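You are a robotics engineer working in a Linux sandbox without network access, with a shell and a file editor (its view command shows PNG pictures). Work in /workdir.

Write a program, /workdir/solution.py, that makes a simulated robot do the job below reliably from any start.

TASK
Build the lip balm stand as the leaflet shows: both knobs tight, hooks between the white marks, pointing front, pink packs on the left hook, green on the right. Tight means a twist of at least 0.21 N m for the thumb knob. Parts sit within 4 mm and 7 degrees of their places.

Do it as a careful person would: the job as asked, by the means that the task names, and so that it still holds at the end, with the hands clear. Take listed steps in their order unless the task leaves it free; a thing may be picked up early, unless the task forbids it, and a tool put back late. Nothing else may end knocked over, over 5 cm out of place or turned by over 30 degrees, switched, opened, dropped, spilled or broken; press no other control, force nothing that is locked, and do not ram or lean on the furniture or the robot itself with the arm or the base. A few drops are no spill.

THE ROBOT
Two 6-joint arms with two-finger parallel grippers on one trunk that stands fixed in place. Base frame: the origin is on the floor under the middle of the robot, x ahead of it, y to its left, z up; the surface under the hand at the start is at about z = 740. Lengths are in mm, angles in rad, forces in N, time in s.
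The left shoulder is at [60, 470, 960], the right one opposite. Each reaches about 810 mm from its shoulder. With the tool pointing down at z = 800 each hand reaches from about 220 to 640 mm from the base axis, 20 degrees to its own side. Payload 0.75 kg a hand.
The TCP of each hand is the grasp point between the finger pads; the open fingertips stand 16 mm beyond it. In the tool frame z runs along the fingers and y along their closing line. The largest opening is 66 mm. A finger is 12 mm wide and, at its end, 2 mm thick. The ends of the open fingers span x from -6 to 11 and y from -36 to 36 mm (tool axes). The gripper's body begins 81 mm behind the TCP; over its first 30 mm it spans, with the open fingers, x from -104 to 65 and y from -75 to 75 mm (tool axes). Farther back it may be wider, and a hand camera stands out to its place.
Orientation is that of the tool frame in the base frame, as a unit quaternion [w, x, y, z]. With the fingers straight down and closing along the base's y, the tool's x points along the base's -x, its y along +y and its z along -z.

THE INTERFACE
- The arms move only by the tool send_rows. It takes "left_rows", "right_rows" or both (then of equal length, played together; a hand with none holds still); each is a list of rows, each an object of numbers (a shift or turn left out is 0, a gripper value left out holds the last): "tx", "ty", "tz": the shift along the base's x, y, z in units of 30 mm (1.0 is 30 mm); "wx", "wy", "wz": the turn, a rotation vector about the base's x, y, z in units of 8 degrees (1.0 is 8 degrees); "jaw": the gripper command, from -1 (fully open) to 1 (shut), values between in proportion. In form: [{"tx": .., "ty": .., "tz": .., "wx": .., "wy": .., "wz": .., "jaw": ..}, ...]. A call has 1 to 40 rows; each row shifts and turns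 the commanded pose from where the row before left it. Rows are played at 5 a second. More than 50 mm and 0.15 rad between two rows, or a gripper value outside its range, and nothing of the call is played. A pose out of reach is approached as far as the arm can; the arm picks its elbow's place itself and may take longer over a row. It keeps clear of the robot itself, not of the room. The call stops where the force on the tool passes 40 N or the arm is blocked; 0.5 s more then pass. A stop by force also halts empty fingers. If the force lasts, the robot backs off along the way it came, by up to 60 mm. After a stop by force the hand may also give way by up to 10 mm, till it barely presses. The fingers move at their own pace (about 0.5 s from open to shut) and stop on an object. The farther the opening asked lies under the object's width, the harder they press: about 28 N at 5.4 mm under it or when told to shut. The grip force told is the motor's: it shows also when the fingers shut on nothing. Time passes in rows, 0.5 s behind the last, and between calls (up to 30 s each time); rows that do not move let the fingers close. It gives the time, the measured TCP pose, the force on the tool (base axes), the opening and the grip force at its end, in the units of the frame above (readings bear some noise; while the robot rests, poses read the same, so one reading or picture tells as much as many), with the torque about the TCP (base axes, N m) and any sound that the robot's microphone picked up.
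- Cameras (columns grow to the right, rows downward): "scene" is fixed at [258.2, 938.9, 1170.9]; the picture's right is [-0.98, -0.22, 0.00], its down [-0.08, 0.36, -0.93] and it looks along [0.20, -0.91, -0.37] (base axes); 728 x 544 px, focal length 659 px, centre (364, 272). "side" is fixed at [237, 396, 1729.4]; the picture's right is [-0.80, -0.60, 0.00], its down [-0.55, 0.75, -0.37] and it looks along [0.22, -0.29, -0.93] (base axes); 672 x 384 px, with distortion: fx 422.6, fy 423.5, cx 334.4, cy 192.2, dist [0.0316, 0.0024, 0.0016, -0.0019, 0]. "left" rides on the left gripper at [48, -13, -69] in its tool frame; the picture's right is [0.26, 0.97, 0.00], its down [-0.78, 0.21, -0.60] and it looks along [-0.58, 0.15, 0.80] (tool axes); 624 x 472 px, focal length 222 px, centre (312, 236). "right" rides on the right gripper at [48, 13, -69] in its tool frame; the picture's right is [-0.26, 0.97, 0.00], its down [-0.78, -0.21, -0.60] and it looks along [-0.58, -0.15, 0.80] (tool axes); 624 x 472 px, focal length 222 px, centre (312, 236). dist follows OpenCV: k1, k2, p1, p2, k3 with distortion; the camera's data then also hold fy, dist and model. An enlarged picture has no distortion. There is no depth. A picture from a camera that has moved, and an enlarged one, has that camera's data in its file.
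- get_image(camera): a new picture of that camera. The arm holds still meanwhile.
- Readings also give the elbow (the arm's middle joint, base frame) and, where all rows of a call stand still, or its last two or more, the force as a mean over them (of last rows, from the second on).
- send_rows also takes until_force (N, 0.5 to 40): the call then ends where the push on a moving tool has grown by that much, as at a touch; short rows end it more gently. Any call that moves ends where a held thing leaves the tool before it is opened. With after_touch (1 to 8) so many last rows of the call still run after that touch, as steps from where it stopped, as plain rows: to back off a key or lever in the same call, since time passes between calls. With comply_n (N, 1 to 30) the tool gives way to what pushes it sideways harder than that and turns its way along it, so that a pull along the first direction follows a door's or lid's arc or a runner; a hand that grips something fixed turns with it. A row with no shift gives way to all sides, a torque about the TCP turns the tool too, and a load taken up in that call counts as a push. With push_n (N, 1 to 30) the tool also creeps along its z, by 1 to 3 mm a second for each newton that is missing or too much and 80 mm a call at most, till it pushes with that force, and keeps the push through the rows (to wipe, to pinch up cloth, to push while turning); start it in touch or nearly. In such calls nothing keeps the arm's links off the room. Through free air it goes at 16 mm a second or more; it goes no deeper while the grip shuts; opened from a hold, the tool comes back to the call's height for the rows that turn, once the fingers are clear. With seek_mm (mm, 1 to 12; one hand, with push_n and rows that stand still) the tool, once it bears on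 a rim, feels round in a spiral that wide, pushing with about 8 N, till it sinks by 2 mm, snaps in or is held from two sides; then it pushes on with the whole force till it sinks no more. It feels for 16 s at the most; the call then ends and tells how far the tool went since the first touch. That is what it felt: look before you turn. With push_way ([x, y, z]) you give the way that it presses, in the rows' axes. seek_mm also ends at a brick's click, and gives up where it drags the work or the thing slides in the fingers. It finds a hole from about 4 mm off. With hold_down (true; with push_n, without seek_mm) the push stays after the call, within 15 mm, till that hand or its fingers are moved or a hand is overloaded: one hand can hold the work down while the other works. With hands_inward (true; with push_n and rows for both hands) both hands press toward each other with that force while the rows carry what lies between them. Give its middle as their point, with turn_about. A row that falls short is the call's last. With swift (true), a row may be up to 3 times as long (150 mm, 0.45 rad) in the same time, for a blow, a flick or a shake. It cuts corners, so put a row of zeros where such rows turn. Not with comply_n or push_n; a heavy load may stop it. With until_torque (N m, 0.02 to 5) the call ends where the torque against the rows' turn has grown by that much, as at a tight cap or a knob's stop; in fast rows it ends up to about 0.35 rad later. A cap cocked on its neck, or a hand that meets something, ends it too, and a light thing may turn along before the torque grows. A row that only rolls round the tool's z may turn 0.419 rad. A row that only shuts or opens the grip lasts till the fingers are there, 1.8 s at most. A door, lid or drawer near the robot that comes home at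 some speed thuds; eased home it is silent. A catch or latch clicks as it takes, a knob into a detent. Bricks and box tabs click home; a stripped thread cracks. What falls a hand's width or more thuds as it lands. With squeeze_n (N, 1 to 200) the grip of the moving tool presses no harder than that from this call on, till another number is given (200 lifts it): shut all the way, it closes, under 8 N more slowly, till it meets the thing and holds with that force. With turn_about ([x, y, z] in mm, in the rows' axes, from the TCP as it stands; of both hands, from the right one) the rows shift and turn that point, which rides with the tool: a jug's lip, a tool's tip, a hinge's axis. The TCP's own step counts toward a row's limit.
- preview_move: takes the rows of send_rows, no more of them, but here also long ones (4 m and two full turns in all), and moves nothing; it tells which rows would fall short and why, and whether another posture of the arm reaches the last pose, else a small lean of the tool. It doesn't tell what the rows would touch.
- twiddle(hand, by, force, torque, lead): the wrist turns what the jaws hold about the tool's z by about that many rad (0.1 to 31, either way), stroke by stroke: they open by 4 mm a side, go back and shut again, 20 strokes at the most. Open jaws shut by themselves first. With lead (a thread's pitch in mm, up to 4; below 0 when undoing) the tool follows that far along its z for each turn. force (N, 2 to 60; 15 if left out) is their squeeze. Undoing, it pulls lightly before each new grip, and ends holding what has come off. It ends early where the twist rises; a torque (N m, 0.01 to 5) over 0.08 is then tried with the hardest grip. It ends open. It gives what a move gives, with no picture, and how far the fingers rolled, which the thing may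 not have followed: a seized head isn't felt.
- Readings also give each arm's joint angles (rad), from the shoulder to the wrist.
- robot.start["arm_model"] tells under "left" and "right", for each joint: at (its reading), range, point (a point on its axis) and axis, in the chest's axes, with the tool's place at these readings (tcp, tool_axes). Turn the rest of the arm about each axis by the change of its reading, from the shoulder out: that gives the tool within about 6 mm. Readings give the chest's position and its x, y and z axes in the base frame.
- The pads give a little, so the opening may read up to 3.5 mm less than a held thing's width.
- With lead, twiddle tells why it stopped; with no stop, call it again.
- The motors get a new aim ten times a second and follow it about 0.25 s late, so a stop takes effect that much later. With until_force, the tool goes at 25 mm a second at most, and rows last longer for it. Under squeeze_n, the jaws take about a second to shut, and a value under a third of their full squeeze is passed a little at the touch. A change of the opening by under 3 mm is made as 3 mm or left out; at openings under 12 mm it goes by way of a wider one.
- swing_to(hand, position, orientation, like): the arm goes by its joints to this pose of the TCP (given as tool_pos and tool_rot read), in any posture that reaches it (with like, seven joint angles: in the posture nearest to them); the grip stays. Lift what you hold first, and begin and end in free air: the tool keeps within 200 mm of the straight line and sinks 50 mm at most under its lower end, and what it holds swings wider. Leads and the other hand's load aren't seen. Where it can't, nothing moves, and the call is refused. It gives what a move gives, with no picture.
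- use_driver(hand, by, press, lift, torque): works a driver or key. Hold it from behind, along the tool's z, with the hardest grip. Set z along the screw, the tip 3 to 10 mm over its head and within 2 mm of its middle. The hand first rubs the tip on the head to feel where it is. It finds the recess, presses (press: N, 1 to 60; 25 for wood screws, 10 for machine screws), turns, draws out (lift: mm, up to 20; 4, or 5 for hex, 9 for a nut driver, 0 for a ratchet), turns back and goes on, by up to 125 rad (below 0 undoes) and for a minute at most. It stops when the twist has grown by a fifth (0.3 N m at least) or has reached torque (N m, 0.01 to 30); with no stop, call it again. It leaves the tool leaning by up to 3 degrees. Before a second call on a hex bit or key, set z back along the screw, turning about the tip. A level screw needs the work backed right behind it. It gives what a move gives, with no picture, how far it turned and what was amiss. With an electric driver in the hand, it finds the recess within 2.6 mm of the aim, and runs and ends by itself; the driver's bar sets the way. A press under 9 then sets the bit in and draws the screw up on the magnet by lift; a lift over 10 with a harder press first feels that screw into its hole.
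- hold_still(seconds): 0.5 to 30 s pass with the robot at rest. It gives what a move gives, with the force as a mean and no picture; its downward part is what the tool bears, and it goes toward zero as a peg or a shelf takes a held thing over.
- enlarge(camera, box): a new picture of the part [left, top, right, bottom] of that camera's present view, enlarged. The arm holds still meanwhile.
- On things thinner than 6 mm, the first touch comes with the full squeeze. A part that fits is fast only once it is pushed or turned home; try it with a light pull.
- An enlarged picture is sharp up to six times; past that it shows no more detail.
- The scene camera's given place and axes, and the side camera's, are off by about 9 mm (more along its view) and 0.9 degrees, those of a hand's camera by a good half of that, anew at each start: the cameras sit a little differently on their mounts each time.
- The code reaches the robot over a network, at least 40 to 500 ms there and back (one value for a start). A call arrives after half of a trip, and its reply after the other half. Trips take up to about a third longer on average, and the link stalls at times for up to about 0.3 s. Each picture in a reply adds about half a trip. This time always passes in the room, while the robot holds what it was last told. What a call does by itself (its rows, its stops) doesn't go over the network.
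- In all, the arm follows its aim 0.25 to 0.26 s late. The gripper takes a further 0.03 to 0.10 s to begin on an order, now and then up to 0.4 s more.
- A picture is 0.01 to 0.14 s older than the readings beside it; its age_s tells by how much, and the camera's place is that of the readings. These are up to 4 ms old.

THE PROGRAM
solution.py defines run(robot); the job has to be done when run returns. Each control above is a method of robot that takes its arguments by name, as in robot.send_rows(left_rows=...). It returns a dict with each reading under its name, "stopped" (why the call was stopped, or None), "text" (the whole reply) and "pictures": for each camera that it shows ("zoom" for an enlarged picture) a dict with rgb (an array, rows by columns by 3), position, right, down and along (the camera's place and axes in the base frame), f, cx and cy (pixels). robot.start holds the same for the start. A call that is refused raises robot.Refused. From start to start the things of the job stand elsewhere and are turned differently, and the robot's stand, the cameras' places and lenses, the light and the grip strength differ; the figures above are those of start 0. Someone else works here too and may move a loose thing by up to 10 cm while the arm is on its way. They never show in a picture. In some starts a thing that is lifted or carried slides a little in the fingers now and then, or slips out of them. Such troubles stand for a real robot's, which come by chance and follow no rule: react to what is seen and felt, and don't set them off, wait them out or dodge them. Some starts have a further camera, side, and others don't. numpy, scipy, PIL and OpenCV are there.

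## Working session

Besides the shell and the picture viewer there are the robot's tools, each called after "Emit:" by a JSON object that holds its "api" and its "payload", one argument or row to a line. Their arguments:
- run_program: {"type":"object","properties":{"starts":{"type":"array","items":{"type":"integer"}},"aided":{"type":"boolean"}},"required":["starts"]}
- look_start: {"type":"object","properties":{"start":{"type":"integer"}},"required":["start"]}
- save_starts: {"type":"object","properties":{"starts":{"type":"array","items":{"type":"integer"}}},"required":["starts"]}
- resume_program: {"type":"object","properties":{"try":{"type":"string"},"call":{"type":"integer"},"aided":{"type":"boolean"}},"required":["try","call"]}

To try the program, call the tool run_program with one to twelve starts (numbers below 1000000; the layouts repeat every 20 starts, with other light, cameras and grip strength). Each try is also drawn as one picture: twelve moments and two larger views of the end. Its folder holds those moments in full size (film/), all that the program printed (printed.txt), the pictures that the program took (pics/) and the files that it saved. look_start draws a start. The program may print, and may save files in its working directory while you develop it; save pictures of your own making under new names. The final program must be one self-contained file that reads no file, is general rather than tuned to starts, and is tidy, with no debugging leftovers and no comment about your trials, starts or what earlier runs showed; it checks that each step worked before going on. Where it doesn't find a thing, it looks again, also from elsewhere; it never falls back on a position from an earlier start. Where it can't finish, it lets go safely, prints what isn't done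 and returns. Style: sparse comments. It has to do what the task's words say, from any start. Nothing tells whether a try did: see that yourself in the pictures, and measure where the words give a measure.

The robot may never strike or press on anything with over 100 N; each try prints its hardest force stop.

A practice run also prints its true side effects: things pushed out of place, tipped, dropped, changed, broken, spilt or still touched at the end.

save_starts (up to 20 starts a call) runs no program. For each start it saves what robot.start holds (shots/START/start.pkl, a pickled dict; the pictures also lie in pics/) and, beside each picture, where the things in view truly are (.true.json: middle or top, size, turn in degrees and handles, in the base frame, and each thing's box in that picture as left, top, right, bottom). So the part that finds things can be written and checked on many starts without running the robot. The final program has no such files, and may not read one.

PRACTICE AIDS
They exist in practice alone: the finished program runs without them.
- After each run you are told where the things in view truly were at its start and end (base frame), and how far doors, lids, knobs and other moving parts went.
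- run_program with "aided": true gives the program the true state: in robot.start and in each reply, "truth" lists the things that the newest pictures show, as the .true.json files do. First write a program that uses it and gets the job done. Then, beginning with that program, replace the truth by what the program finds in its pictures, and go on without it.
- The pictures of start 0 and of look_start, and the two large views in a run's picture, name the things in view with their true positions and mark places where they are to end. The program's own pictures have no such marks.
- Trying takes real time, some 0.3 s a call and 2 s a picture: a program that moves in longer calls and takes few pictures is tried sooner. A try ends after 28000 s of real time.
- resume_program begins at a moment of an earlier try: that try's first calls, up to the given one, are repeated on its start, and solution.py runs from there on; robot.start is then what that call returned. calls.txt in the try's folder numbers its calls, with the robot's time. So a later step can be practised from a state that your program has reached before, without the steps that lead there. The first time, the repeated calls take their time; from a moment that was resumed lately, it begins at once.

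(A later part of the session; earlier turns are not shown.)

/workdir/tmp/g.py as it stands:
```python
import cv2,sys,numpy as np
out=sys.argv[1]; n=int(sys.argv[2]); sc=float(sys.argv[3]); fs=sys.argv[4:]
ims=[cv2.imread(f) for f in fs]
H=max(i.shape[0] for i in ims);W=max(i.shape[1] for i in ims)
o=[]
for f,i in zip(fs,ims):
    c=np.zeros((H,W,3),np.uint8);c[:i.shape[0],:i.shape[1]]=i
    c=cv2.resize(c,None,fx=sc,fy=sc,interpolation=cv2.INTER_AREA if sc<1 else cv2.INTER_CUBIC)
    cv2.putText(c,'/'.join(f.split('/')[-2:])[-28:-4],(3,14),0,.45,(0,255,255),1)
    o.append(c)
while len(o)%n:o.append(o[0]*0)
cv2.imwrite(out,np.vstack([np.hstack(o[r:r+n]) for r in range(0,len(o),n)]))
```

```bash
cd /workdir; cat dev/models.py dev/fit.py dev/geo.py; cat dev/G.json 2>/dev/null
```

```text
from shape import *
G=dict(fl=116,fw=75,ft=8,fr=1.,sx=98.5,sy=45,so=12.5,si=8.6,sh=48,sr=.6,
 bx=98.5,bR=10,bh=20,bhole=4.6,bt=3,bz0=0,bz1=20,m1=25,m2=55,mw=1.2,
 pw=8,pl=190,pt=224,pR=4,pr=.6,
 kR=15.8,kh=21,kz=6,kr=1.,kR2=11,
 kl=150,kw=75,kt=16,ry=135,rw=65,rt=3,rh=56,
 hw=12,hf=5,hb=5,htop=2,hlow=20,hz=9,hR=2.5,hl=84,hty=93,htz=4.5,hpl=1.5,hlowb=12,
 cw=26,ch=115,ct=1,cr=3,oz=101,ow=5.5,oh=5.5,orr=3,
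 )
def circ(c,R,n=24):
    a=np.arange(n)*2*np.pi/n; R=R*(1+(np.pi/n)**2/3); return np.c_[R*np.cos(a),R*np.sin(a),0*a]+c
def rect(x,y,z,c=(0,0)): return np.array([[-x,-y,z],[x,-y,z],[x,y,z],[-x,y,z]])+[c[0],c[1],0]
def rrect(w,h,r,n=4):
    P=[]
    for k,(sx,sy) in enumerate([(1,1),(-1,1),(-1,-1),(1,-1)]):
        for a in np.linspace(k,k+1,n+1)*np.pi/2: P.append([sx*(w-r)+r*np.cos(a),sy*(h-r)+r*np.sin(a)])
    return np.array(P)
def foot(g):
    s=Shape('dark'); s.box([-g['fl'],-g['fw'],0],[g['fl'],g['fw'],g['ft']],g['fr'],wz=.3)
    for x in(-g['sx'],g['sx']):
        s.box([x-g['so'],g['sy']-g['so'],g['ft']],[x+g['so'],g['sy']+g['so'],g['sh']],g['sr'],skip=(-3,))
        s.loop(rect(g['si'],g['si'],g['sh'],(x,g['sy'])),[0,0,1],pol=1,wall=0)
    s.arr()[:,15]*=1
    return s
def bar(g):
    s=Shape('dark'); L=g['bx']-g['bR']+.5
    s.box([-L,-g['bt'],g['bz0']],[L,g['bt'],g['bz1']],.5,skip=(1,-1),wz=.3)
    for x in(-g['bx'],g['bx']):
        s.rod([x,0,0],[x,0,g['bh']],g['bR'],(.3,1))
        s.loop(circ([x,0,g['bh']],g['bhole'],16),[0,0,1],smooth=True)
    for m in(g['m1'],g['m2'],-g['m1'],-g['m2']):
        for d in(-1,1):
            x=m+d*g['mw']
            s.edge([x,-g['bt']+.6,g['bz1']],[x,g['bt']-.6,g['bz1']],[0,0,1],[d,0,0],0,2,1,-1)
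            for y in(-1,1): s.edge([x,y*g['bt'],g['bz0']+1],[x,y*g['bt'],g['bz1']-1],[0,y,0],[d,0,0],0,2,1,-1)
    return s
def post(g):
    s=Shape(); w=g['pw']; s.box([-w,-w,0],[w,w,g['pl']],g['pr']); s.rod([0,0,g['pl']],[0,0,g['pt']],g['pR'],(0,1),r=.5,n=12); return s
def knob(g):
    s=Shape('red'); s.rod([0,0,g['kz']],[0,0,g['kh']],g['kR'],r=g['kr']); return s
def block(g):
    s=Shape('wood'); s.box([-g['kw'],-g['kl'],0],[g['kw'],g['kl'],g['kt']],1,wz=.3)
    s.box([-g['rw'],g['ry']-g['rt'],g['kt']],[g['rw'],g['ry']+g['rt'],g['rh']],.8,skip=(-3,)); return s
def hook(g):
    """Origin: middle of the top of the bar that it sits on; the rod points to -y."""
    s=Shape(); w=g['hw']
    s.box([-w,-g['hf'],0],[w,g['hb'],g['htop']],.5)
    s.box([-w,-g['hf'],-g['hlow']],[w,-g['hf']+g['hpl'],0],.4,skip=(3,))
    s.box([-w,g['hb']-g['hpl'],-g['hlowb']],[w,g['hb'],0],.4,skip=(3,))
    k=[0,-g['hl'],-g['hz']+g.get('hs',0)]
    s.rod([0,-g['hf'],-g['hz']],k,g['hR'],(0,0),n=12); s.rod(k,[0,-g['hty'],-g['hz']+g['htz']],g['hR'],(0,1),n=12)
    return s
def pack(g,tone):
    """Origin: middle of the bottom edge; the print faces -y."""
    s=Shape(tone); O=rrect(g['cw'],g['ch']/2,g['cr'],3)+[0,g['ch']/2]; Hh=rrect(g['ow'],g['oh'],g['orr'],3)+[0,g['oz']]
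    for y in(-1,1):
        f=lambda Q:np.c_[Q[:,0],np.full(len(Q),y*g['ct']),Q[:,1]][::-y]
        s.loop(f(O),[0,y,0],wall=1); s.loop(f(Hh),[0,y,0],wall=-1,pol=1,smooth=True)
    t=g['ct']*.9
    for lo,hi in[([-g['cw']+1,-t,1],[g['cw']-1,t,g['oz']-g['oh']]),([-g['cw']+1,-t,g['oz']+g['oh']],[g['cw']-1,t,g['ch']-.5]),([-g['cw']+1,-t,80],[-g['ow'],t,114]),([g['ow'],-t,80],[g['cw']-1,t,114]),([-12,-9.5,15],[12,9.5,75])]:
        s.box(lo,hi,w=0)
    return s
MAKE=dict(foot=foot,bar=bar,post=post,knob=knob,block=block,hook=hook,pink=lambda g:pack(g,'pink'),green=lambda g:pack(g,'green'))
def fingers(w,m=3):
    s=Shape()
    for y in(-1,1):
        h=w/2
        s.hull([[x,y*yy,z] for x,yy,z in[(-6-m,h-m,16+m),(6+m,h-m,16+m),(-6-m,h+3+m,16+m),(6+m,h+3+m,16+m),(-16-m,h-m,-50),(16+m,h-m,-50),(-20-m,h+38+m,-45),(20+m,h+38+m,-45),(-20,h+38,-85),(20,h+38,-85),(-20,h,-85),(20,h,-85)]])
    return s
def truthpose(t):
    n=t['name'];c=np.array(t['centre']);R=Rz(np.radians(t['yaw']))
    if n=='stand foot': return 'foot',T(R,[c[0],c[1],740])
    if n=='cross bar': return 'bar',T(R,[c[0],c[1],c[2]-10])
    if n=='thumb knob': return 'knob',T(R,[c[0],c[1],740 if c[2]<755 else c[2]-10.5])
    if n=='parts block': return 'block',T(R,[c[0],c[1],740])
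    if n=='square post':
        if t['tilt']>45: R=R@Rx(-np.pi/2)
        return 'post',T(R,c-R@[0,0,112])
    if n=='display hook': return 'hook',T(R,c+R@[0,44,9])
    if n=='lip balm pack': return 'pack',T(R,c-R@[0,0,57.5])
    return None,None
from shape import *

def nudge(M,d):
    """M shifted by d[:3] and turned about its own origin by d[3:], both in the base's axes."""
    return T(rv(d[3:6])@M[:3,:3],M[:3,3]+d[:3])
def skew(v): return np.array([[0,-v[2],v[1]],[v[2],0,-v[0]],[-v[1],v[0],0]])

class Link:
    """One shape in one picture. cam and obj map the state to a pose and its 6 x n derivative."""
    def __init__(s,pic,cam,shape,obj,others=lambda x:[],name='',slack=.12):
        s.pic,s.cam,s.shape,s.obj,s.others,s.name,s.slack=pic,cam,shape,obj,others,name,slack
    def sample(s,x,B,step=7,most=350):
        (Cw,Jc),(Ow,Jo)=s.cam(x),s.obj(x); Ci=inv(Cw)
        S=samples(s.shape,Ci@Ow,s.pic,moved(s.others(x),Ci),step,most)
        W=app(Ow,S['P']); Pc=S['Pc']; Jc,Jo=Jc@B,Jo@B
        def vel(J,o): return J[None,:3]+np.cross(J[3:].T[None],(W-o)[:,None]).transpose(0,2,1)
        V=np.einsum('ij,njk->nik',Ci[:3,:3],vel(Jo,Ow[:3,3])-vel(Jc,Cw[:3,3]))
        k=s.pic['f']/Pc[:,2]
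        S['J']=k[:,None,None]*(V[:,:2]-(Pc[:,:2]/Pc[:,2:])[:,:,None]*V[:,2:])
        S['Jn']=np.einsum('ni,nik->nk',S['n'],S['J']); S['k']=k
        return S

def oriented(p,tone,rho):
    """For 16 directions: how clear an edge that faces that way lies within rho pixels."""
    key=('map',tone,rho)
    if key not in p:
        im=tones(p); sc=1 if rho<4 else 2 if rho<12 else 3
        if sc>1: im=cv2.resize(im,None,fx=1/sc,fy=1/sc,interpolation=cv2.INTER_AREA)
        im=cv2.GaussianBlur(im,(0,0),.6)
        gx,gy=cv2.Sobel(im,-1,1,0,scale=.25),cv2.Sobel(im,-1,0,1,scale=.25)
        if tone: v=TONE[tone].astype(np.float32)*(1 if tone=='dark' else 2); gx,gy=gx@v,gy@v
        else:
            k=np.argmax(gx*gx+gy*gy,2)[...,None]; gx,gy=[np.take_along_axis(g,k,2)[...,0]*1.6 for g in(gx,gy)]
        m=np.hypot(gx,gy); an=np.arctan2(gy,gx); m=np.maximum(m-2*p['grain']/sc,0); m=m/(m+(.2 if tone=='dark' else .08))
        r=max(1,int(round(rho/sc))); ker=cv2.getStructuringElement(cv2.MORPH_ELLIPSE,(2*r+1,2*r+1)); out=[]
        for b in range(16 if tone else 8):
            c=np.cos(an-b*np.pi/8); c=c if tone else np.abs(c)
            q=cv2.blur(cv2.dilate((m*np.clip((c-.88)/.08,0,1)).astype(np.float32),ker),(r|1,r|1))
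            out.append(q-.6*cv2.blur(q,(8*r+9,8*r+9)))
        p[key]=(np.array(out if tone else out+out),sc)
    return p[key]

def coarse(links,Ss,keep,reach):
    """Grid search along the directions in which the prior lets the outline move most."""
    J=np.concatenate([S['J'] for S in Ss]); n=len(J); Jn=np.concatenate([S['Jn'] for S in Ss])
    w,V=np.linalg.eigh(Jn.T@Jn/n); o=np.argsort(-w); sig=np.sqrt(np.maximum(w[o],0)); V=V[:,o]
    if sig[0]*reach<4: return [np.zeros(len(V))],max(2.,sig[0]*reach)
    for rho in(2,3,4,6,8,11,15,20,28,40,56,80):
        cnt=[int(reach*s/(.9*rho)+.35) for s in sig[:5]]
        if np.prod([2.*c+1 for c in cnt])<=30000: break
    ax=[np.arange(-c,c+1)*(.9*rho/s) if c else np.zeros(1) for c,s in zip(cnt,sig)]
    Z=np.stack(np.meshgrid(*ax,indexing='ij'),-1).reshape(-1,len(ax)); Z=Z[(Z*Z).sum(1)<=reach**2*1.15].astype(np.float32)
    V=V[:,:len(ax)]; score=np.zeros(len(Z)); tot=0
    for L,S in zip(links,Ss):
        k=np.arange(0,len(S['x']),max(1,n//110))
        if not len(k): continue
        maps,sc=oriented(L.pic,L.shape.tone,rho); H,W=maps.shape[1:]
        X=((S['x'][k]+.5)[:,:,None].astype(np.float32)+(S['J'][k]@V).astype(np.float32)@Z.T)/sc
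        u=np.clip(X[:,0].astype(np.int32),0,W-1); v=np.clip(X[:,1].astype(np.int32),0,H-1); pol=S['pol'][k]
        b=np.round(np.arctan2(S['n'][k,1],S['n'][k,0])*8/np.pi).astype(int)+8*(pol<0)
        val=maps[b[:,None]%16,v,u]; free=pol==0
        if L.shape.tone and free.any(): val[free]=.5*np.maximum(val[free],maps[(b[free,None]+8)%16,v[free],u[free]])
        score+=S['w'][k]@val; tot+=S['w'][k].sum()
    score=score/tot-.004*(Z*Z).sum(1); out=[]; Zp=Z*sig[:len(ax)]
    for _ in range(keep):
        i=np.argmax(score)
        if score[i]<-5: break
        out.append(V@Z[i]); score[np.linalg.norm(Zp-Zp[i],axis=1)<2*rho]=-9
    return out,1.3*rho+np.linalg.norm(sig[5:])

def settle(links,x0,B,z,rad,rounds):
    """Robust fit of the outline to the nearest clear edges, from rad pixels down to a fraction of one."""
    for it in range(rounds):
        Ss=[L.sample(x0+B@z,B) for L in links]; R=int(2*rad+4); pos=[];st=[];sg=[];share=[];sl=[]
        for L,S in zip(links,Ss):
            if not len(S['x']): continue
            mag=profiles(L.pic,S,R,L.shape.tone); g=L.pic['grain']; a,b=peaks(mag,1.6*g+.008)
            pos.append(a); st.append(b/(b+.06+3*g)); s=np.hypot(.35,L.slack*S['k']); sg.append(s)
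            cnt=np.bincount(S['g'])[S['g']]; share.append(S['w']*np.minimum(1,(2.5+cnt*S['step']/200)/cnt))
        if sum(map(len,pos))<6: return None
        pos,st,sg,share=map(np.concatenate,(pos,st,sg,share)); Jn=np.concatenate([S['Jn'] for S in Ss]); wt=np.concatenate([S['w'] for S in Ss])
        dz=np.zeros_like(z); ar=np.arange(len(pos))
        for wide in np.geomspace(max(rad,.6),max(.5,rad/4) if it<rounds-1 else .4,7):
            s=np.hypot(sg*1.3,wide); d=pos-(Jn@dz)[:,None]
            lik=st*np.exp(-.5*(d/s[:,None])**2); j=lik.argmax(1); l=lik[ar,j]
            w=share*l/(l+.12)*np.minimum(1,.25+st[ar,j])/np.hypot(sg,wide*.3)**2
            A=(Jn.T*w)@Jn; Hs=A+np.eye(len(z)); dz=np.linalg.solve(Hs,Jn.T@(w*pos[ar,j])-z)
        z=z+dz; rad=max(1.,rad/3)
    res=pos[ar,j]-Jn@dz; good=(st[ar,j]>0)*np.exp(-.5*(res/np.hypot(sg*1.3,.5))**2); hit=good*np.minimum(1,st[ar,j]*2.5); i=0; parts={}
    for L,S in zip(links,Ss):
        m=len(S['x']); S['hit']=hit[i:i+m]; S['at']=S['x']+S['n']*pos[ar,j][i:i+m,None]; S['wt']=w[i:i+m]; S['x']=S['x']+S['J']@dz; i+=m
        a=parts.setdefault(L.name,np.zeros(2)); a+=[S['hit']@S['w'],S['w'].sum()]
    return dict(z=z,H=Hs,q=float(hit@wt/wt.sum()),n=len(wt),S=Ss,parts={k:(v[0]/(v[1]+1e-9),v[1]) for k,v in parts.items()},far=float(z@z))

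def fit(links,x0,P,keep=4,reach=3.):
    """Posterior of the state after matching the links' outlines, with the quality of the match."""
    rows=[]
    for L in links: rows+=[L.cam(x0)[1],L.obj(x0)[1]]
    J=np.concatenate(rows)*np.tile([1,1,1,200,200,200],len(rows))[:,None]; PJ=P@J.T
    w,V=np.linalg.eigh(J@PJ); k=w>1e-6; B=PJ@V[:,k]/np.sqrt(w[k])
    Ss=[L.sample(x0,B) for L in links]
    if sum(len(S['x']) for S in Ss)<6: return None
    Z,rad=coarse(links,Ss,keep,reach); best=None
    for z in Z:
        r=settle(links,x0,B,z,rad,2 if rad<5 else 3)
        if r:
            r['merit']=r['q']*min(1,r['n']/(.7*sum(len(S['x']) for S in Ss)))**.5-.003*r['far']
            if best is None or r['merit']>best['merit']: best=r
    if best is None: return None
    r=settle(links,x0,B,best['z'],1.5,1) or best
    r['x']=x0+B@r['z']; r['P']=P+B@(np.linalg.inv(r['H'])-np.eye(B.shape[1]))@B.T
    return r

def draw(links,r,ims=None):
    ims={} if ims is None else ims
    for L,S in zip(links,r['S']):
        im=ims.setdefault(id(L.pic),L.pic['rgb'][...,::-1].copy())
        for x,h in zip(S['x'],S['hit']): cv2.circle(im,tuple(np.round(x*8).astype(int)),7,(0,255,0) if h>.5 else (0,200,255) if h>.2 else (0,0,255),-1,cv2.LINE_AA,3)
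    return list(ims.values())
"""offline: independent pose per (view, object), then geometry by fixed associations"""
import sys; sys.path.insert(0,'/workdir/dev')
from arm import *
from models import *
from fit import *
import json,os
np.set_printoptions(precision=2,suppress=True,linewidth=200)
if os.path.exists('/workdir/dev/G.json'): G.update(json.load(open('/workdir/dev/G.json')))
def views(pics):
    V=[]
    for p in pics:
        if V and p['cam']==V[-1][0]['cam'] and np.abs(p['position']-V[-1][0]['position']).max()<1.5: V[-1].append(p)
        else: V.append([p])
    return V
def montage(ims,fn,n=3,sc=1):
    ims=[cv2.resize(i,(624,472)) for i in ims]; ims=ims+[ims[0]*0]*(-len(ims)%n)
    cv2.imwrite(fn,cv2.resize(np.vstack([np.hstack(ims[i:i+n]) for i in range(0,len(ims),n)]),None,fx=sc,fy=sc,interpolation=cv2.INTER_AREA))
def things(st):
    o=[truthpose(t) for t in st['truth']]; o=[(n,M) for n,M in o if n]
    blk=[M for n,M in o if n=='block']; out=[]
    for n,M in o:
        if n=='pack':
            if not blk: continue
            c=app(inv(blk[0]),M[:3,3]); n='pink' if (c[0]<0)==(c[1]<-90) else 'green'
        out.append((n,M))
    return out
def solve_view(st,V,objs,use,osig=(1,.012),w=66):
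    cam=V[0]['cam']; X=inv(pose(st,cam))@campose(st['pictures'][cam]); C0=campose(V[0]); sh={n:MAKE[n](G) for n in MAKE}
    N=6+6*len(objs); P=np.zeros((N,N)); P[:6,:6]=np.diag([7,7,7,.05,.05,.05])**2
    for i,(n,M) in enumerate(objs):
        a,b=osig if n not in('hook','pink','green') else (1.5,.04)
        P[6+6*i:12+6*i,6+6*i:12+6*i]=np.diag([a,a,.05 if n not in('hook','pink','green') else 1.5,.001 if n not in('hook','pink','green') else b,.001 if n not in('hook','pink','green') else b,b if n!='knob' else 1e-3])**2
    I=np.eye(N); x=np.zeros(N); fin=fingers(w,7).solids
    camf=lambda x:(nudge(C0,x[:6]),I[:6])
    def link(p,i):
        oth=lambda x:moved(fin,camf(x)[0]@inv(X))+[S for j,(n,M) in enumerate(objs) if j!=i and n in('pink','green','block','foot') for S in moved(sh[n].solids,nudge(M,x[6+6*j:12+6*j]))]
        return Link(p,camf,sh[objs[i][0]],lambda x:(nudge(objs[i][1],x[6+6*i:12+6*i]),I[6+6*i:12+6*i]),oth,(objs[i][0],i),slack=.25)
    first=[link(V[0],i) for i,(n,M) in enumerate(objs) if n in('foot','bar','knob','block','pink','green')]
    r=fit(first,x,P)
    links=[link(p,i) for p in V for i,(n,M) in enumerate(objs) if n in use]
    Bm=np.linalg.cholesky(P+1e-12*I); z=np.linalg.solve(Bm,r['x'])
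    r=settle(links,x,Bm,z,3,3); r['x']=Bm@r['z']; r['P']=Bm@np.linalg.inv(r['H'])@Bm.T
    return links,r,camf(r['x'])[0]
if __name__=='__main__':
    st,pics=pickle.load(open('runs/008_start18/pics.pkl','rb')); objs=things(st); ims=[]
    for V in views(pics):
        links,r,C=solve_view(st,V,objs,list(MAKE))
        C0=campose(V[0]); print(V[0]['tag'],round(r['q'],2),r['x'][:3],np.degrees(r['x'][3:6]),np.sqrt(np.diag(r['P']))[:3])
        ims+=draw(links,r)
    montage([ims[i] for i in map(int,sys.argv[1:])],'tmp/a.png')
```

View /workdir/start0/pics/000_scene.png

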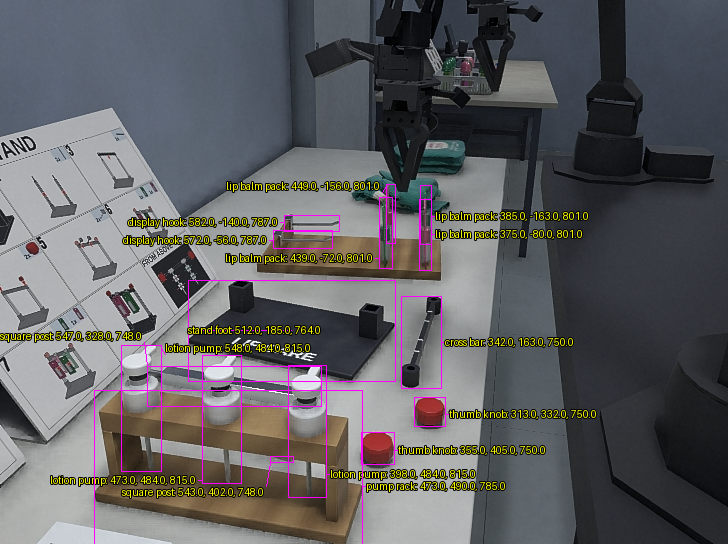

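```bash
cd /workdir; ls runs/003_start0 runs/002_start18 runs/008_start18 | head -120; cat solution.py | head -60; python3 - <<'E'
import json
print(open('shots/0/pics/000_side.true.json').read()[:2500] if __import__('os').path.exists('shots/0/pics/000_side.true.json') else __import__('os').listdir('shots/0/pics'))
E
```

```text
runs/002_start18:
bar.png
calls.txt
film
film.png
foot.png
hooks.png
leaf.png
leaf1.png
leaf2.png
leaf3.png
leaf4.png
leaf5.png
leaf6.png
packs.png
pics
posts.png
printed.txt
solution.py

runs/003_start0:
calls.txt
film
film.png
leaf.png
leaf1.png
leaf2.png
leaf3.png
leaf4.png
leaf5.png
leaf6.png
leaf7.png
leaf8.png
pics
printed.txt
r.png
r1.png
r2.png
r3.png
r4.png
r5.png
r6.png
r7.png
r8.png
solution.py

runs/008_start18:
calls.txt
film
film.png
p000_left_top.png
p001_left_topz.png
p002_left_topz.png
p003_left_topz.png
p004_left_topz.png
p005_left_top2.png
p006_left_top2z.png
p007_left_top2z.png
p008_left_top2z.png
p009_left_obl.png
p010_left_oblz.png
p011_left_oblz.png
p012_left_bar.png
p013_left_barz.png
p014_left_barz.png
p015_left_barz.png
p016_left_knob.png
p017_left_knobz.png
p018_left_post.png
p019_left_postz.png
p020_left_postz.png
p021_left_postz.png
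p022_right_blk.png
p023_right_blkz.png
p024_right_hook.png
p025_right_hookz.png
p026_right_hookz.png
p027_right_hookside.png
p028_right_hooksidez.png
p029_right_hooksidez.png
p030_right_hooksidez.png
p031_right_packside.png
p032_right_packsidez.png
p033_right_packsidez.png
p034_right_packfront.png
p035_right_packfrontz.png
p036_right_packfrontz.png
pics
pics.pkl
printed.txt
solution.py
import sys; sys.path.insert(0,'/workdir/dev')
from arm import *
def tr(r,n): return [t for t in r['truth'] if t['name']==n]
def run(robot):
    L=Arm(robot,'left');R=Arm(robot,'right')
    def st(tag,box=[180,200,530,460]):
        r=robot.hold_still(seconds=.6); L.last=r
        p=shot(robot,'scene',box,tag=tag)
        print(tag,L.M()[:3,3],'yaw',np.degrees(logr(L.M()[:3,:3]@DOWN.T)).round(1),'cmd',L.cmd[:3,3].round(1),'w',r['left_width'],'F',r['left_mean force'],r['left_torque'],[(t['centre'],t['yaw'],t['tilt']) for t in p['truth'] if t['name']=='stand foot'])
    R.line(T(DOWN,[300,-300,1050]))
    f=tr(robot.start,'stand foot')[0]; Rf=Rz(np.radians(f['yaw'])); S=np.array(f['centre'])+Rf@[-98.5,45,0]+[-3,0,0]
    G=T(Rz(np.radians(5))@DOWN,[S[0],S[1],850])
    L.line(G,jaw=1); L.fine(G)
    G[2,3]=812; L.line(G,step=15); L.fine(G)
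    st('over',[270,260,390,350]); shot(robot,'left',[230,130,420,270],tag='over')
    L.line(T(None,[0,0,-30])@L.cmd,step=4); st('in',[270,260,390,350]); shot(robot,'left',[230,130,420,270],tag='in')
    P=np.array(f['centre'])+Rf@[20,-10,0]; P[2]=776
    A=L.cmd.copy()
    for k in range(1,7):
        a=np.radians(12*k)
        L.line(T(Rz(a*.7)@A[:3,:3],P+Rz(a)@(A[:3,3]-P)+[-5*k,0,0]),step=6); st(f'turn{k}')
    L.line(T(None,[0,0,100])@L.cmd); st('end')
    save(robot)
{"time_s": 0.0, "things": [{"name": "stand foot", "centre": [512.0, 185.0, 764.0], "size": [232.0, 150.0, 48.0], "yaw": 170.0, "tilt": 0, "foot_top_z": [740.0, 788.0], "box": [238, 165, 333, 270]}, {"name": "square post", "centre": [547.0, 328.0, 748.0], "size": [16.0, 16.0, 224.0], "yaw": -93.0, "tilt": 90, "foot_top_z": [740.0, 756.0], "box": [207, 223, 279, 286]}, {"name": "square post", "centre": [543.0, 402.0, 748.0], "size": [16.0, 16.0, 224.0], "yaw": -101.0, "tilt": 90, "foot_top_z": [740.0, 756.0], "box": [191, 244, 255, 319]}, {"name": "cross bar", "centre": [342.0, 163.0, 750.0], "size": [217.0, 20.0, 20.0], "yaw": -91.0, "tilt": 0, "foot_top_z": [740.0, 760.0], "box": [323, 258, 344, 286]}, {"name": "display hook", "centre": [572.0, -56.0, 787.0], "size": [24.0, 99.0, 23.0], "yaw": -83.0, "tilt": 2, "foot_top_z": [774.0, 800.0], "box": [310, 111, 346, 133]}, {"name": "lip balm pack", "centre": [375.0, -80.0, 801.0], "size": [52.0, 19.0, 115.0], "yaw": -83.0, "tilt": 3, "foot_top_z": [744.0, 859.0], "box": [393, 137, 407, 174]}, {"name": "lip balm pack", "centre": [449.0, -156.0, 801.0], "size": [52.0, 19.0, 115.0], "yaw": -83.0, "tilt": 3, "foot_top_z": [744.0, 859.0], "box": [386, 99, 398, 138]}, {"name": "display hook", "centre": [582.0, -140.0, 787.0], "size": [24.0, 99.0, 23.0], "yaw": -83.0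, "tilt": 2, "foot_top_z": [774.0, 800.0], "box": [327, 87, 362, 108]}, {"name": "lip balm pack", "centre": [385.0, -163.0, 801.0], "size": [52.0, 19.0, 115.0], "yaw": -83.0, "tilt": 3, "foot_top_z": [744.0, 859.0], "box": [407, 110, 423, 148]}, {"name": "lip balm pack", "centre": [439.0, -72.0, 801.0], "size": [52.0, 19.0, 115.0], "yaw": -83.0, "tilt": 3, "foot_top_z": [744.0, 859.0], "box": [370, 125, 383, 163]}, {"name": "thumb knob", "centre": [313.0, 332.0, 750.0], "size": [32.0, 32.0, 21.0], "yaw": 64.0, "tilt": 0, "foot_top_z": [740.0, 761.0], "box": [313, 307, 327, 323]}, {"name": "thumb knob", "centre": [355.0, 405.0, 750.0], "size": [32.0, 32.0, 21.0], "yaw": 56.0, "tilt": 0, "foot_top_z": [740.0, 761.0], "box": [277, 324, 292, 339]}, {"name": "lotion pump", "centre": [398.0, 484.0, 815.0], "size": [31.0, 44.0, 115.0], "yaw": 0.0, "tilt": 0, "foot_top_z": [758.0, 873.0], "box": [226, 338, 245, 361]}, {"name": "lotion pump", "centre": [473.0, 484.0, 815.0], "size": [31.0, 44.0, 115.0], "yaw": 0.0, "tilt": 0, "foot_top_z": [758.0, 873.0], "box": [196, 314, 216, 337]}, {"name": "lotion pump", "centre": [548.0, 484.0, 815.0], "size": [31.0, 44.0, 1
```

```bash
cd /workdir; python3 tmp/g.py tmp/a.png 3 1 runs/003_start0/leaf3.png runs/003_start0/leaf4.png runs/003_start0/leaf5.png runs/003_start0/leaf6.png runs/003_start0/leaf7.png runs/003_start0/leaf8.png; python3 tmp/g.py tmp/b.png 3 1 runs/008_start18/p025* runs/008_start18/p028* runs/008_start18/p029* runs/008_start18/p030* runs/008_start18/p032* runs/008_start18/p035*
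```

```text
(no output)
```

View /workdir/tmp/a.png

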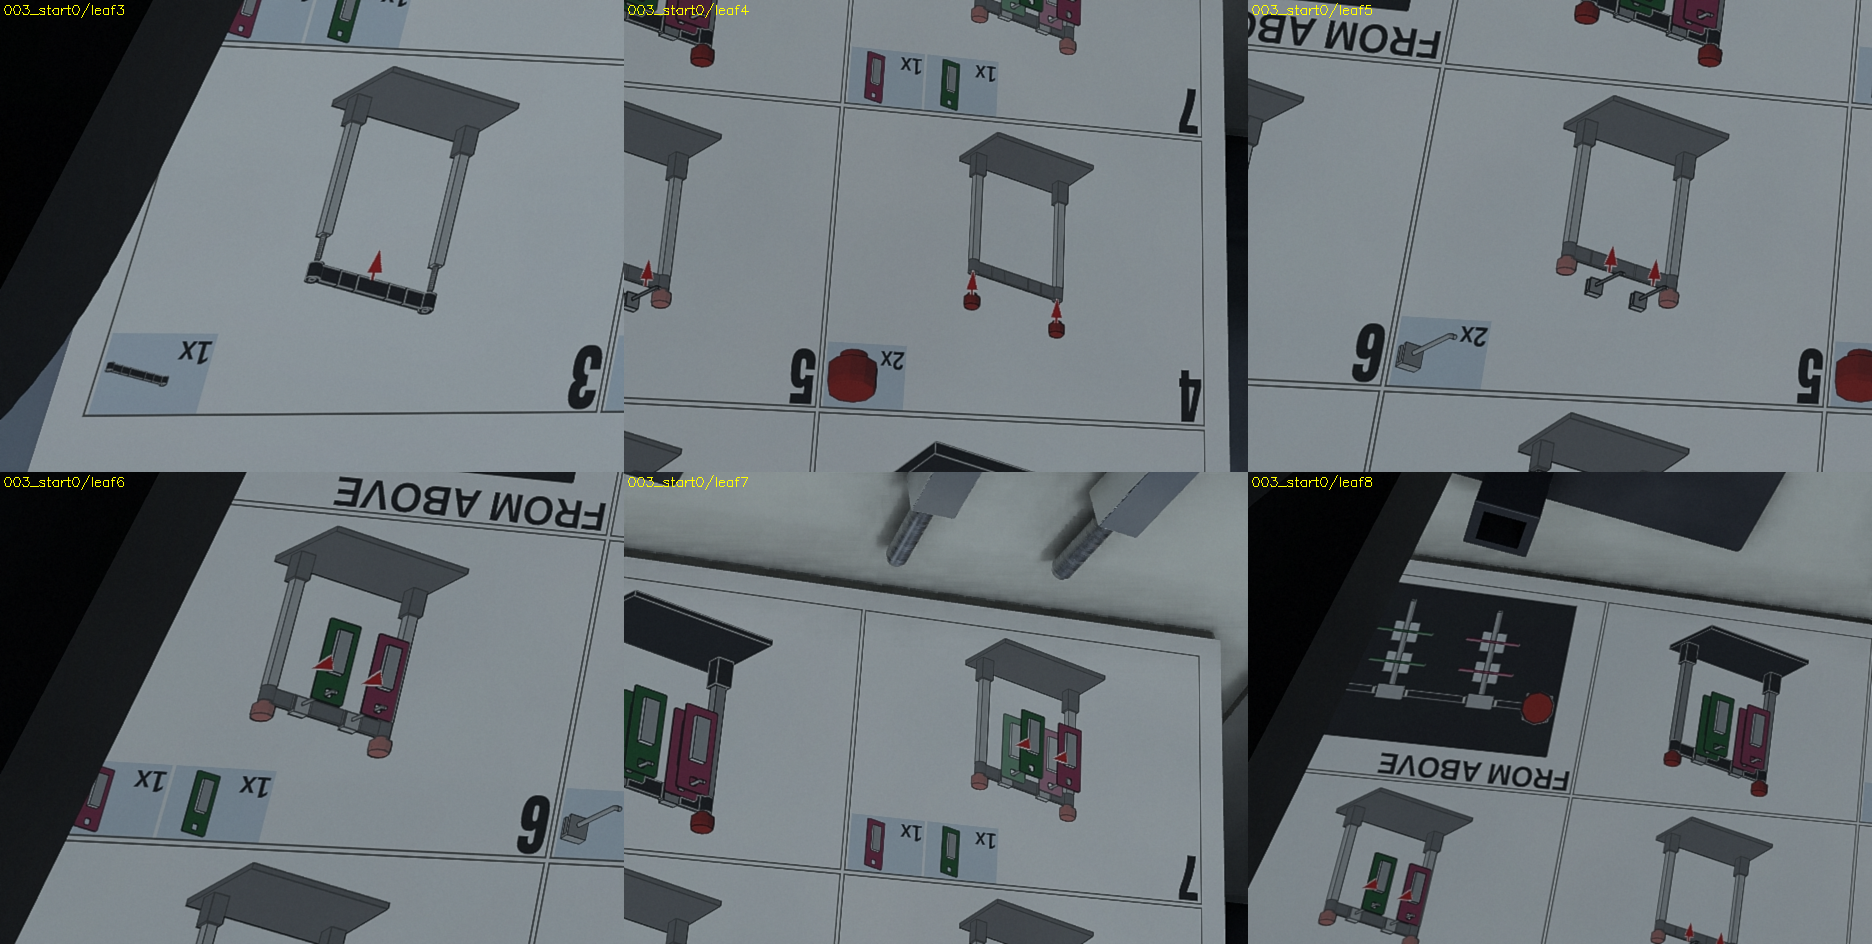

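View /workdir/tmp/b.png

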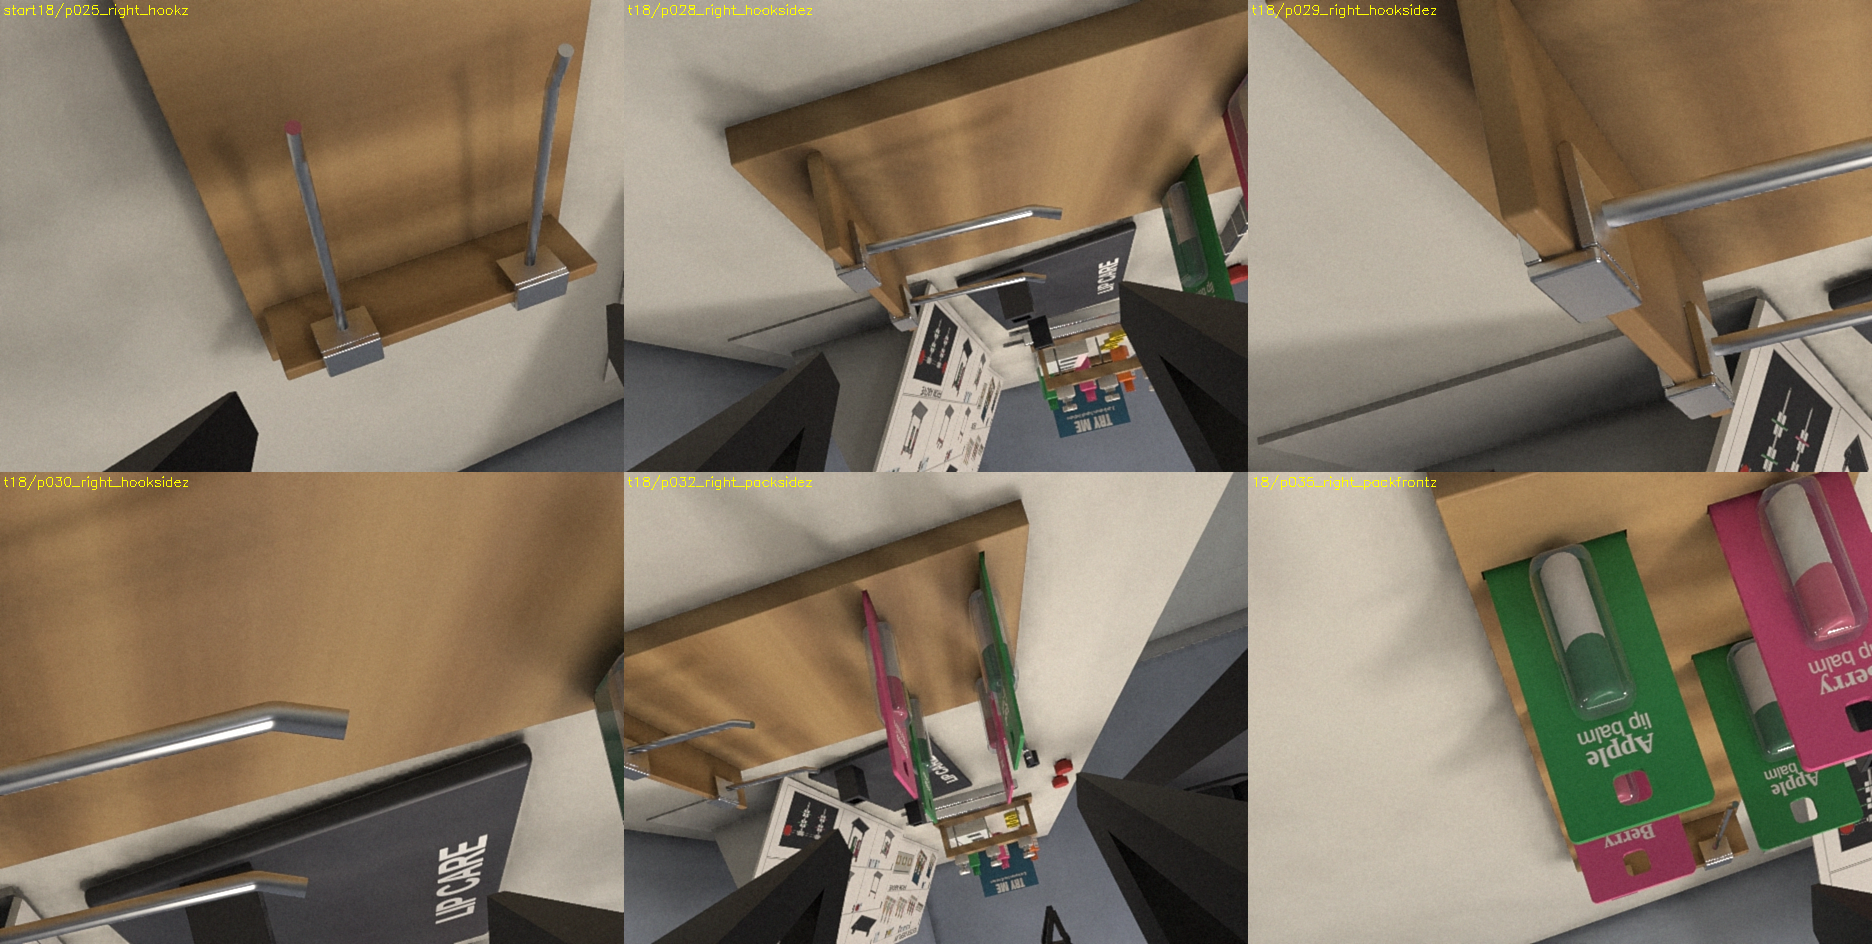

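```bash
cd /workdir; cat > tmp/lay.py <<'E'
import sys,pickle,json,glob; sys.path.insert(0,'dev')
import numpy as np,cv2
def load(i):
    T={}
    for f in glob.glob(f'shots/{i}/pics/*.true.json'):
        for t in json.load(open(f))['things']: T[(t['name'],tuple(t['centre']))]=t
    return list(T.values())
if __name__=='__main__':
    ims=[];s=.36
    for i in range(20):
        im=np.full((260,400,3),255,np.uint8); P=lambda x,y:(int((600-y)*s),int((760-x)*s))
        for sy in(470,-470):
            cv2.circle(im,P(60,sy),int(545*s),(200,200,200),1); cv2.circle(im,P(60,sy),int(700*s),(230,230,230),1)
        for t in load(i):
            n=t['name'];c=t['centre'];z=t['size'];a=np.radians(t['yaw']);R=np.array([[np.cos(a),-np.sin(a)],[np.sin(a),np.cos(a)]])
            if n=='square post': z=[16,224]
            col={'stand foot':(0,0,0),'thumb knob':(0,0,255),'square post':(255,0,0),'cross bar':(0,120,0),'parts block':(0,120,200)}.get(n,(150,150,150))
            q=np.array([[-1,-1],[1,-1],[1,1],[-1,1]])*np.array(z[:2])/2@R.T+c[:2]
            cv2.polylines(im,[np.array([P(*p) for p in q])],True,col,1)
            if n=='stand foot':
                for x in(-98.5,98.5): cv2.circle(im,P(*(R@[x,37]+c[:2])),4,(0,0,0),-1)
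                cv2.putText(im,f"{i}: {c[0]:.0f},{c[1]:.0f} {t['yaw']:.0f}",(5,250),0,.5,(0,0,0))
        cv2.rectangle(im,(0,0),(399,259),(0,0,0)); ims.append(im)
    cv2.imwrite('tmp/a.png',np.vstack([np.hstack(ims[i:i+4]) for i in range(0,20,4)]))
    st=pickle.load(open('shots/0/start.pkl','rb')); print(st['arm_model']['left'])
E
python3 tmp/lay.py
```

```text
{'at': [0.71541, 0.1789, 0.0, 1.60972, 0.0, 1.3638, 0.71436], 'range': [[-3.05433, 3.05433], [-1.81514, 1.22173], [0.0, 0.0], [0.03491, 3.10669], [-3.05433, 3.05433], [-1.8326, 2.19911], [-3.05433, 3.05433]], 'point': [[60.0, 470.0, -48.0], [60.0, 470.0, 0.0], [60.0, 470.0, 0.0], [144.5, 396.6, 284.6], [291.9, 268.5, 241.4], [365.6, 204.4, 219.8], [364.8, 205.2, 115.1]], 'axis': [[0.0, 0.0, -1.0], [0.6559, 0.7549, 0.0], [0.0, 0.0, 0.0], [0.6559, 0.7549, 0.0], [-0.737, 0.6404, 0.2159], [0.6559, 0.7549, -0.0001], [0.0081, -0.0069, 0.9999]], 'slides': [False, False, False, False, False, False, False], 'tcp': [364.1, 205.8, 20.1], 'tool_axes': [[-1.0, 0.0002, 0.0073], [0.0002, 1.0, 0.0069], [-0.0073, 0.0069, -0.9999]]}
```

View /workdir/tmp/a.png

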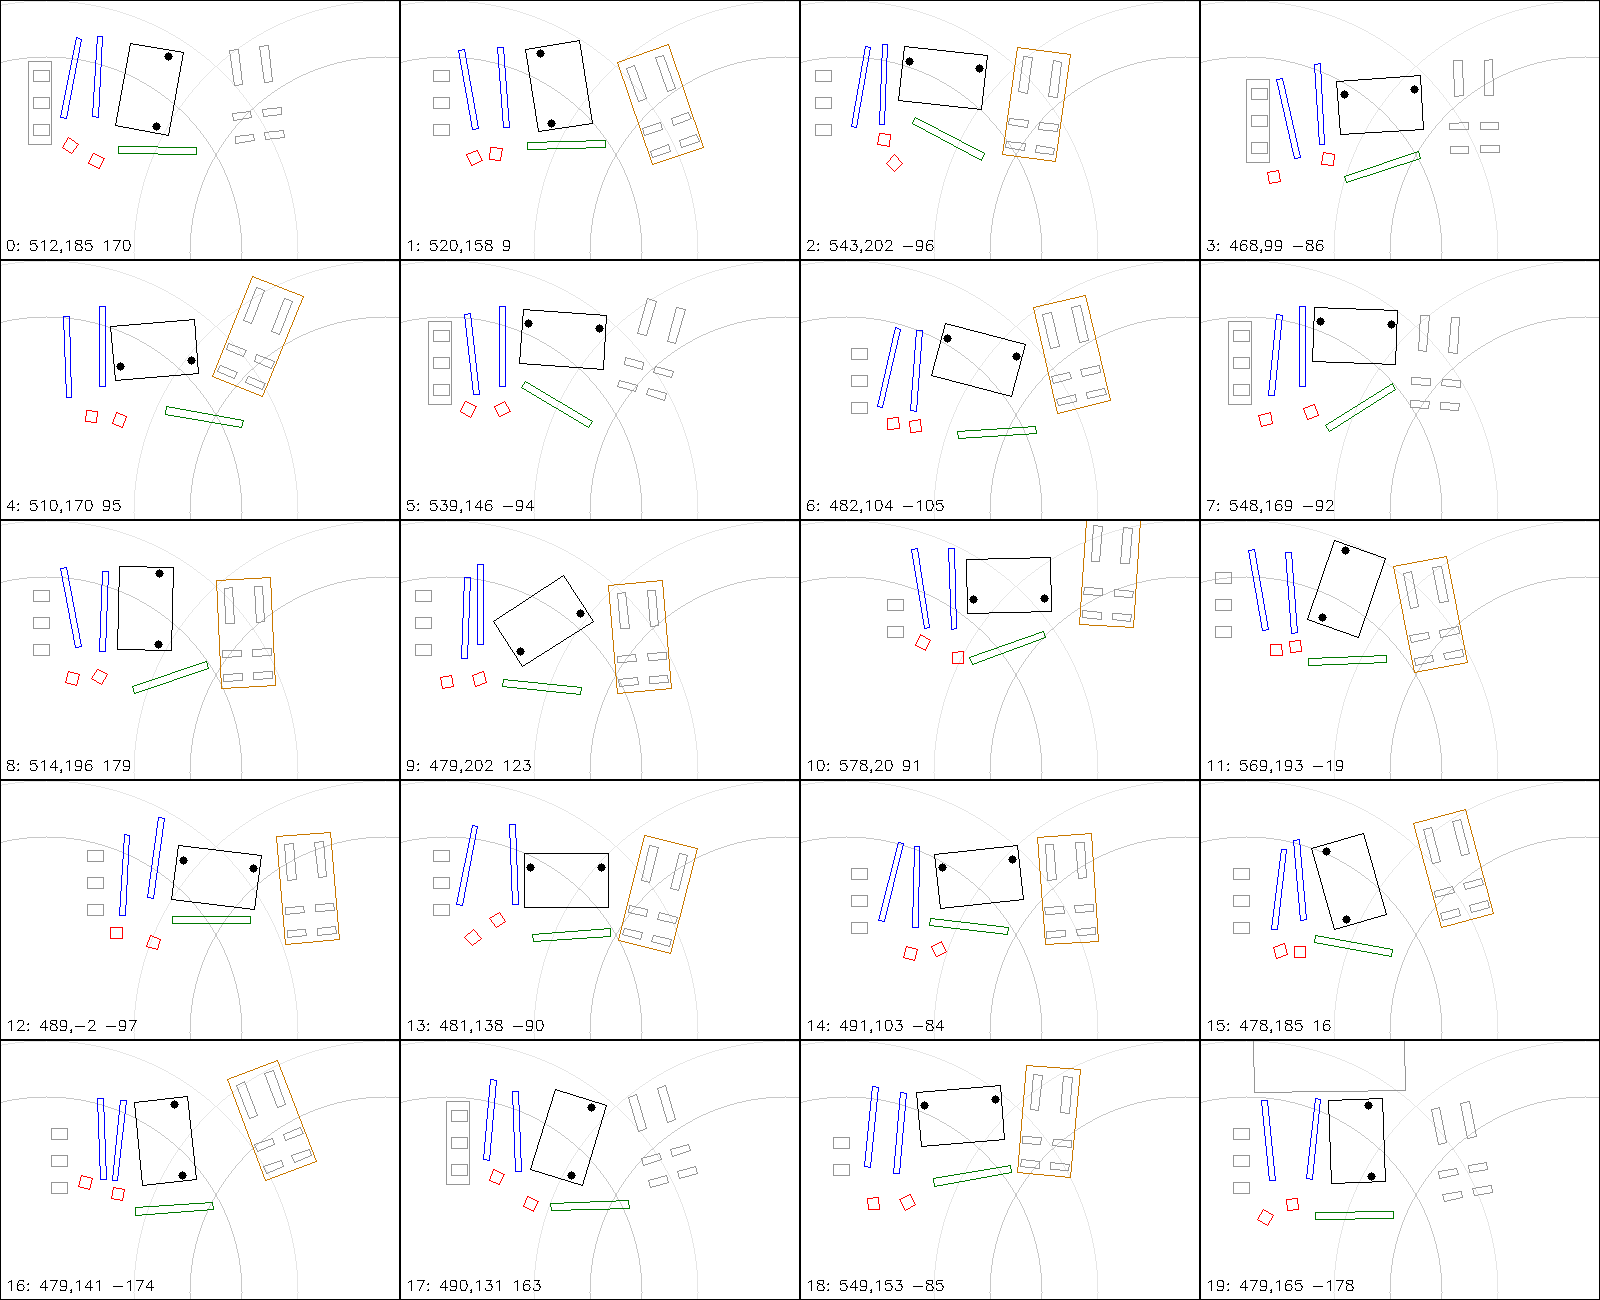

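```bash
cd /workdir; d=runs/008_start18; python3 tmp/g.py tmp/b.png 3 1 $d/p002* $d/p010* $d/p013* $d/p014* $d/p017* $d/p019* $d/p020* $d/p021* $d/p003*
```

```text
(no output)
```

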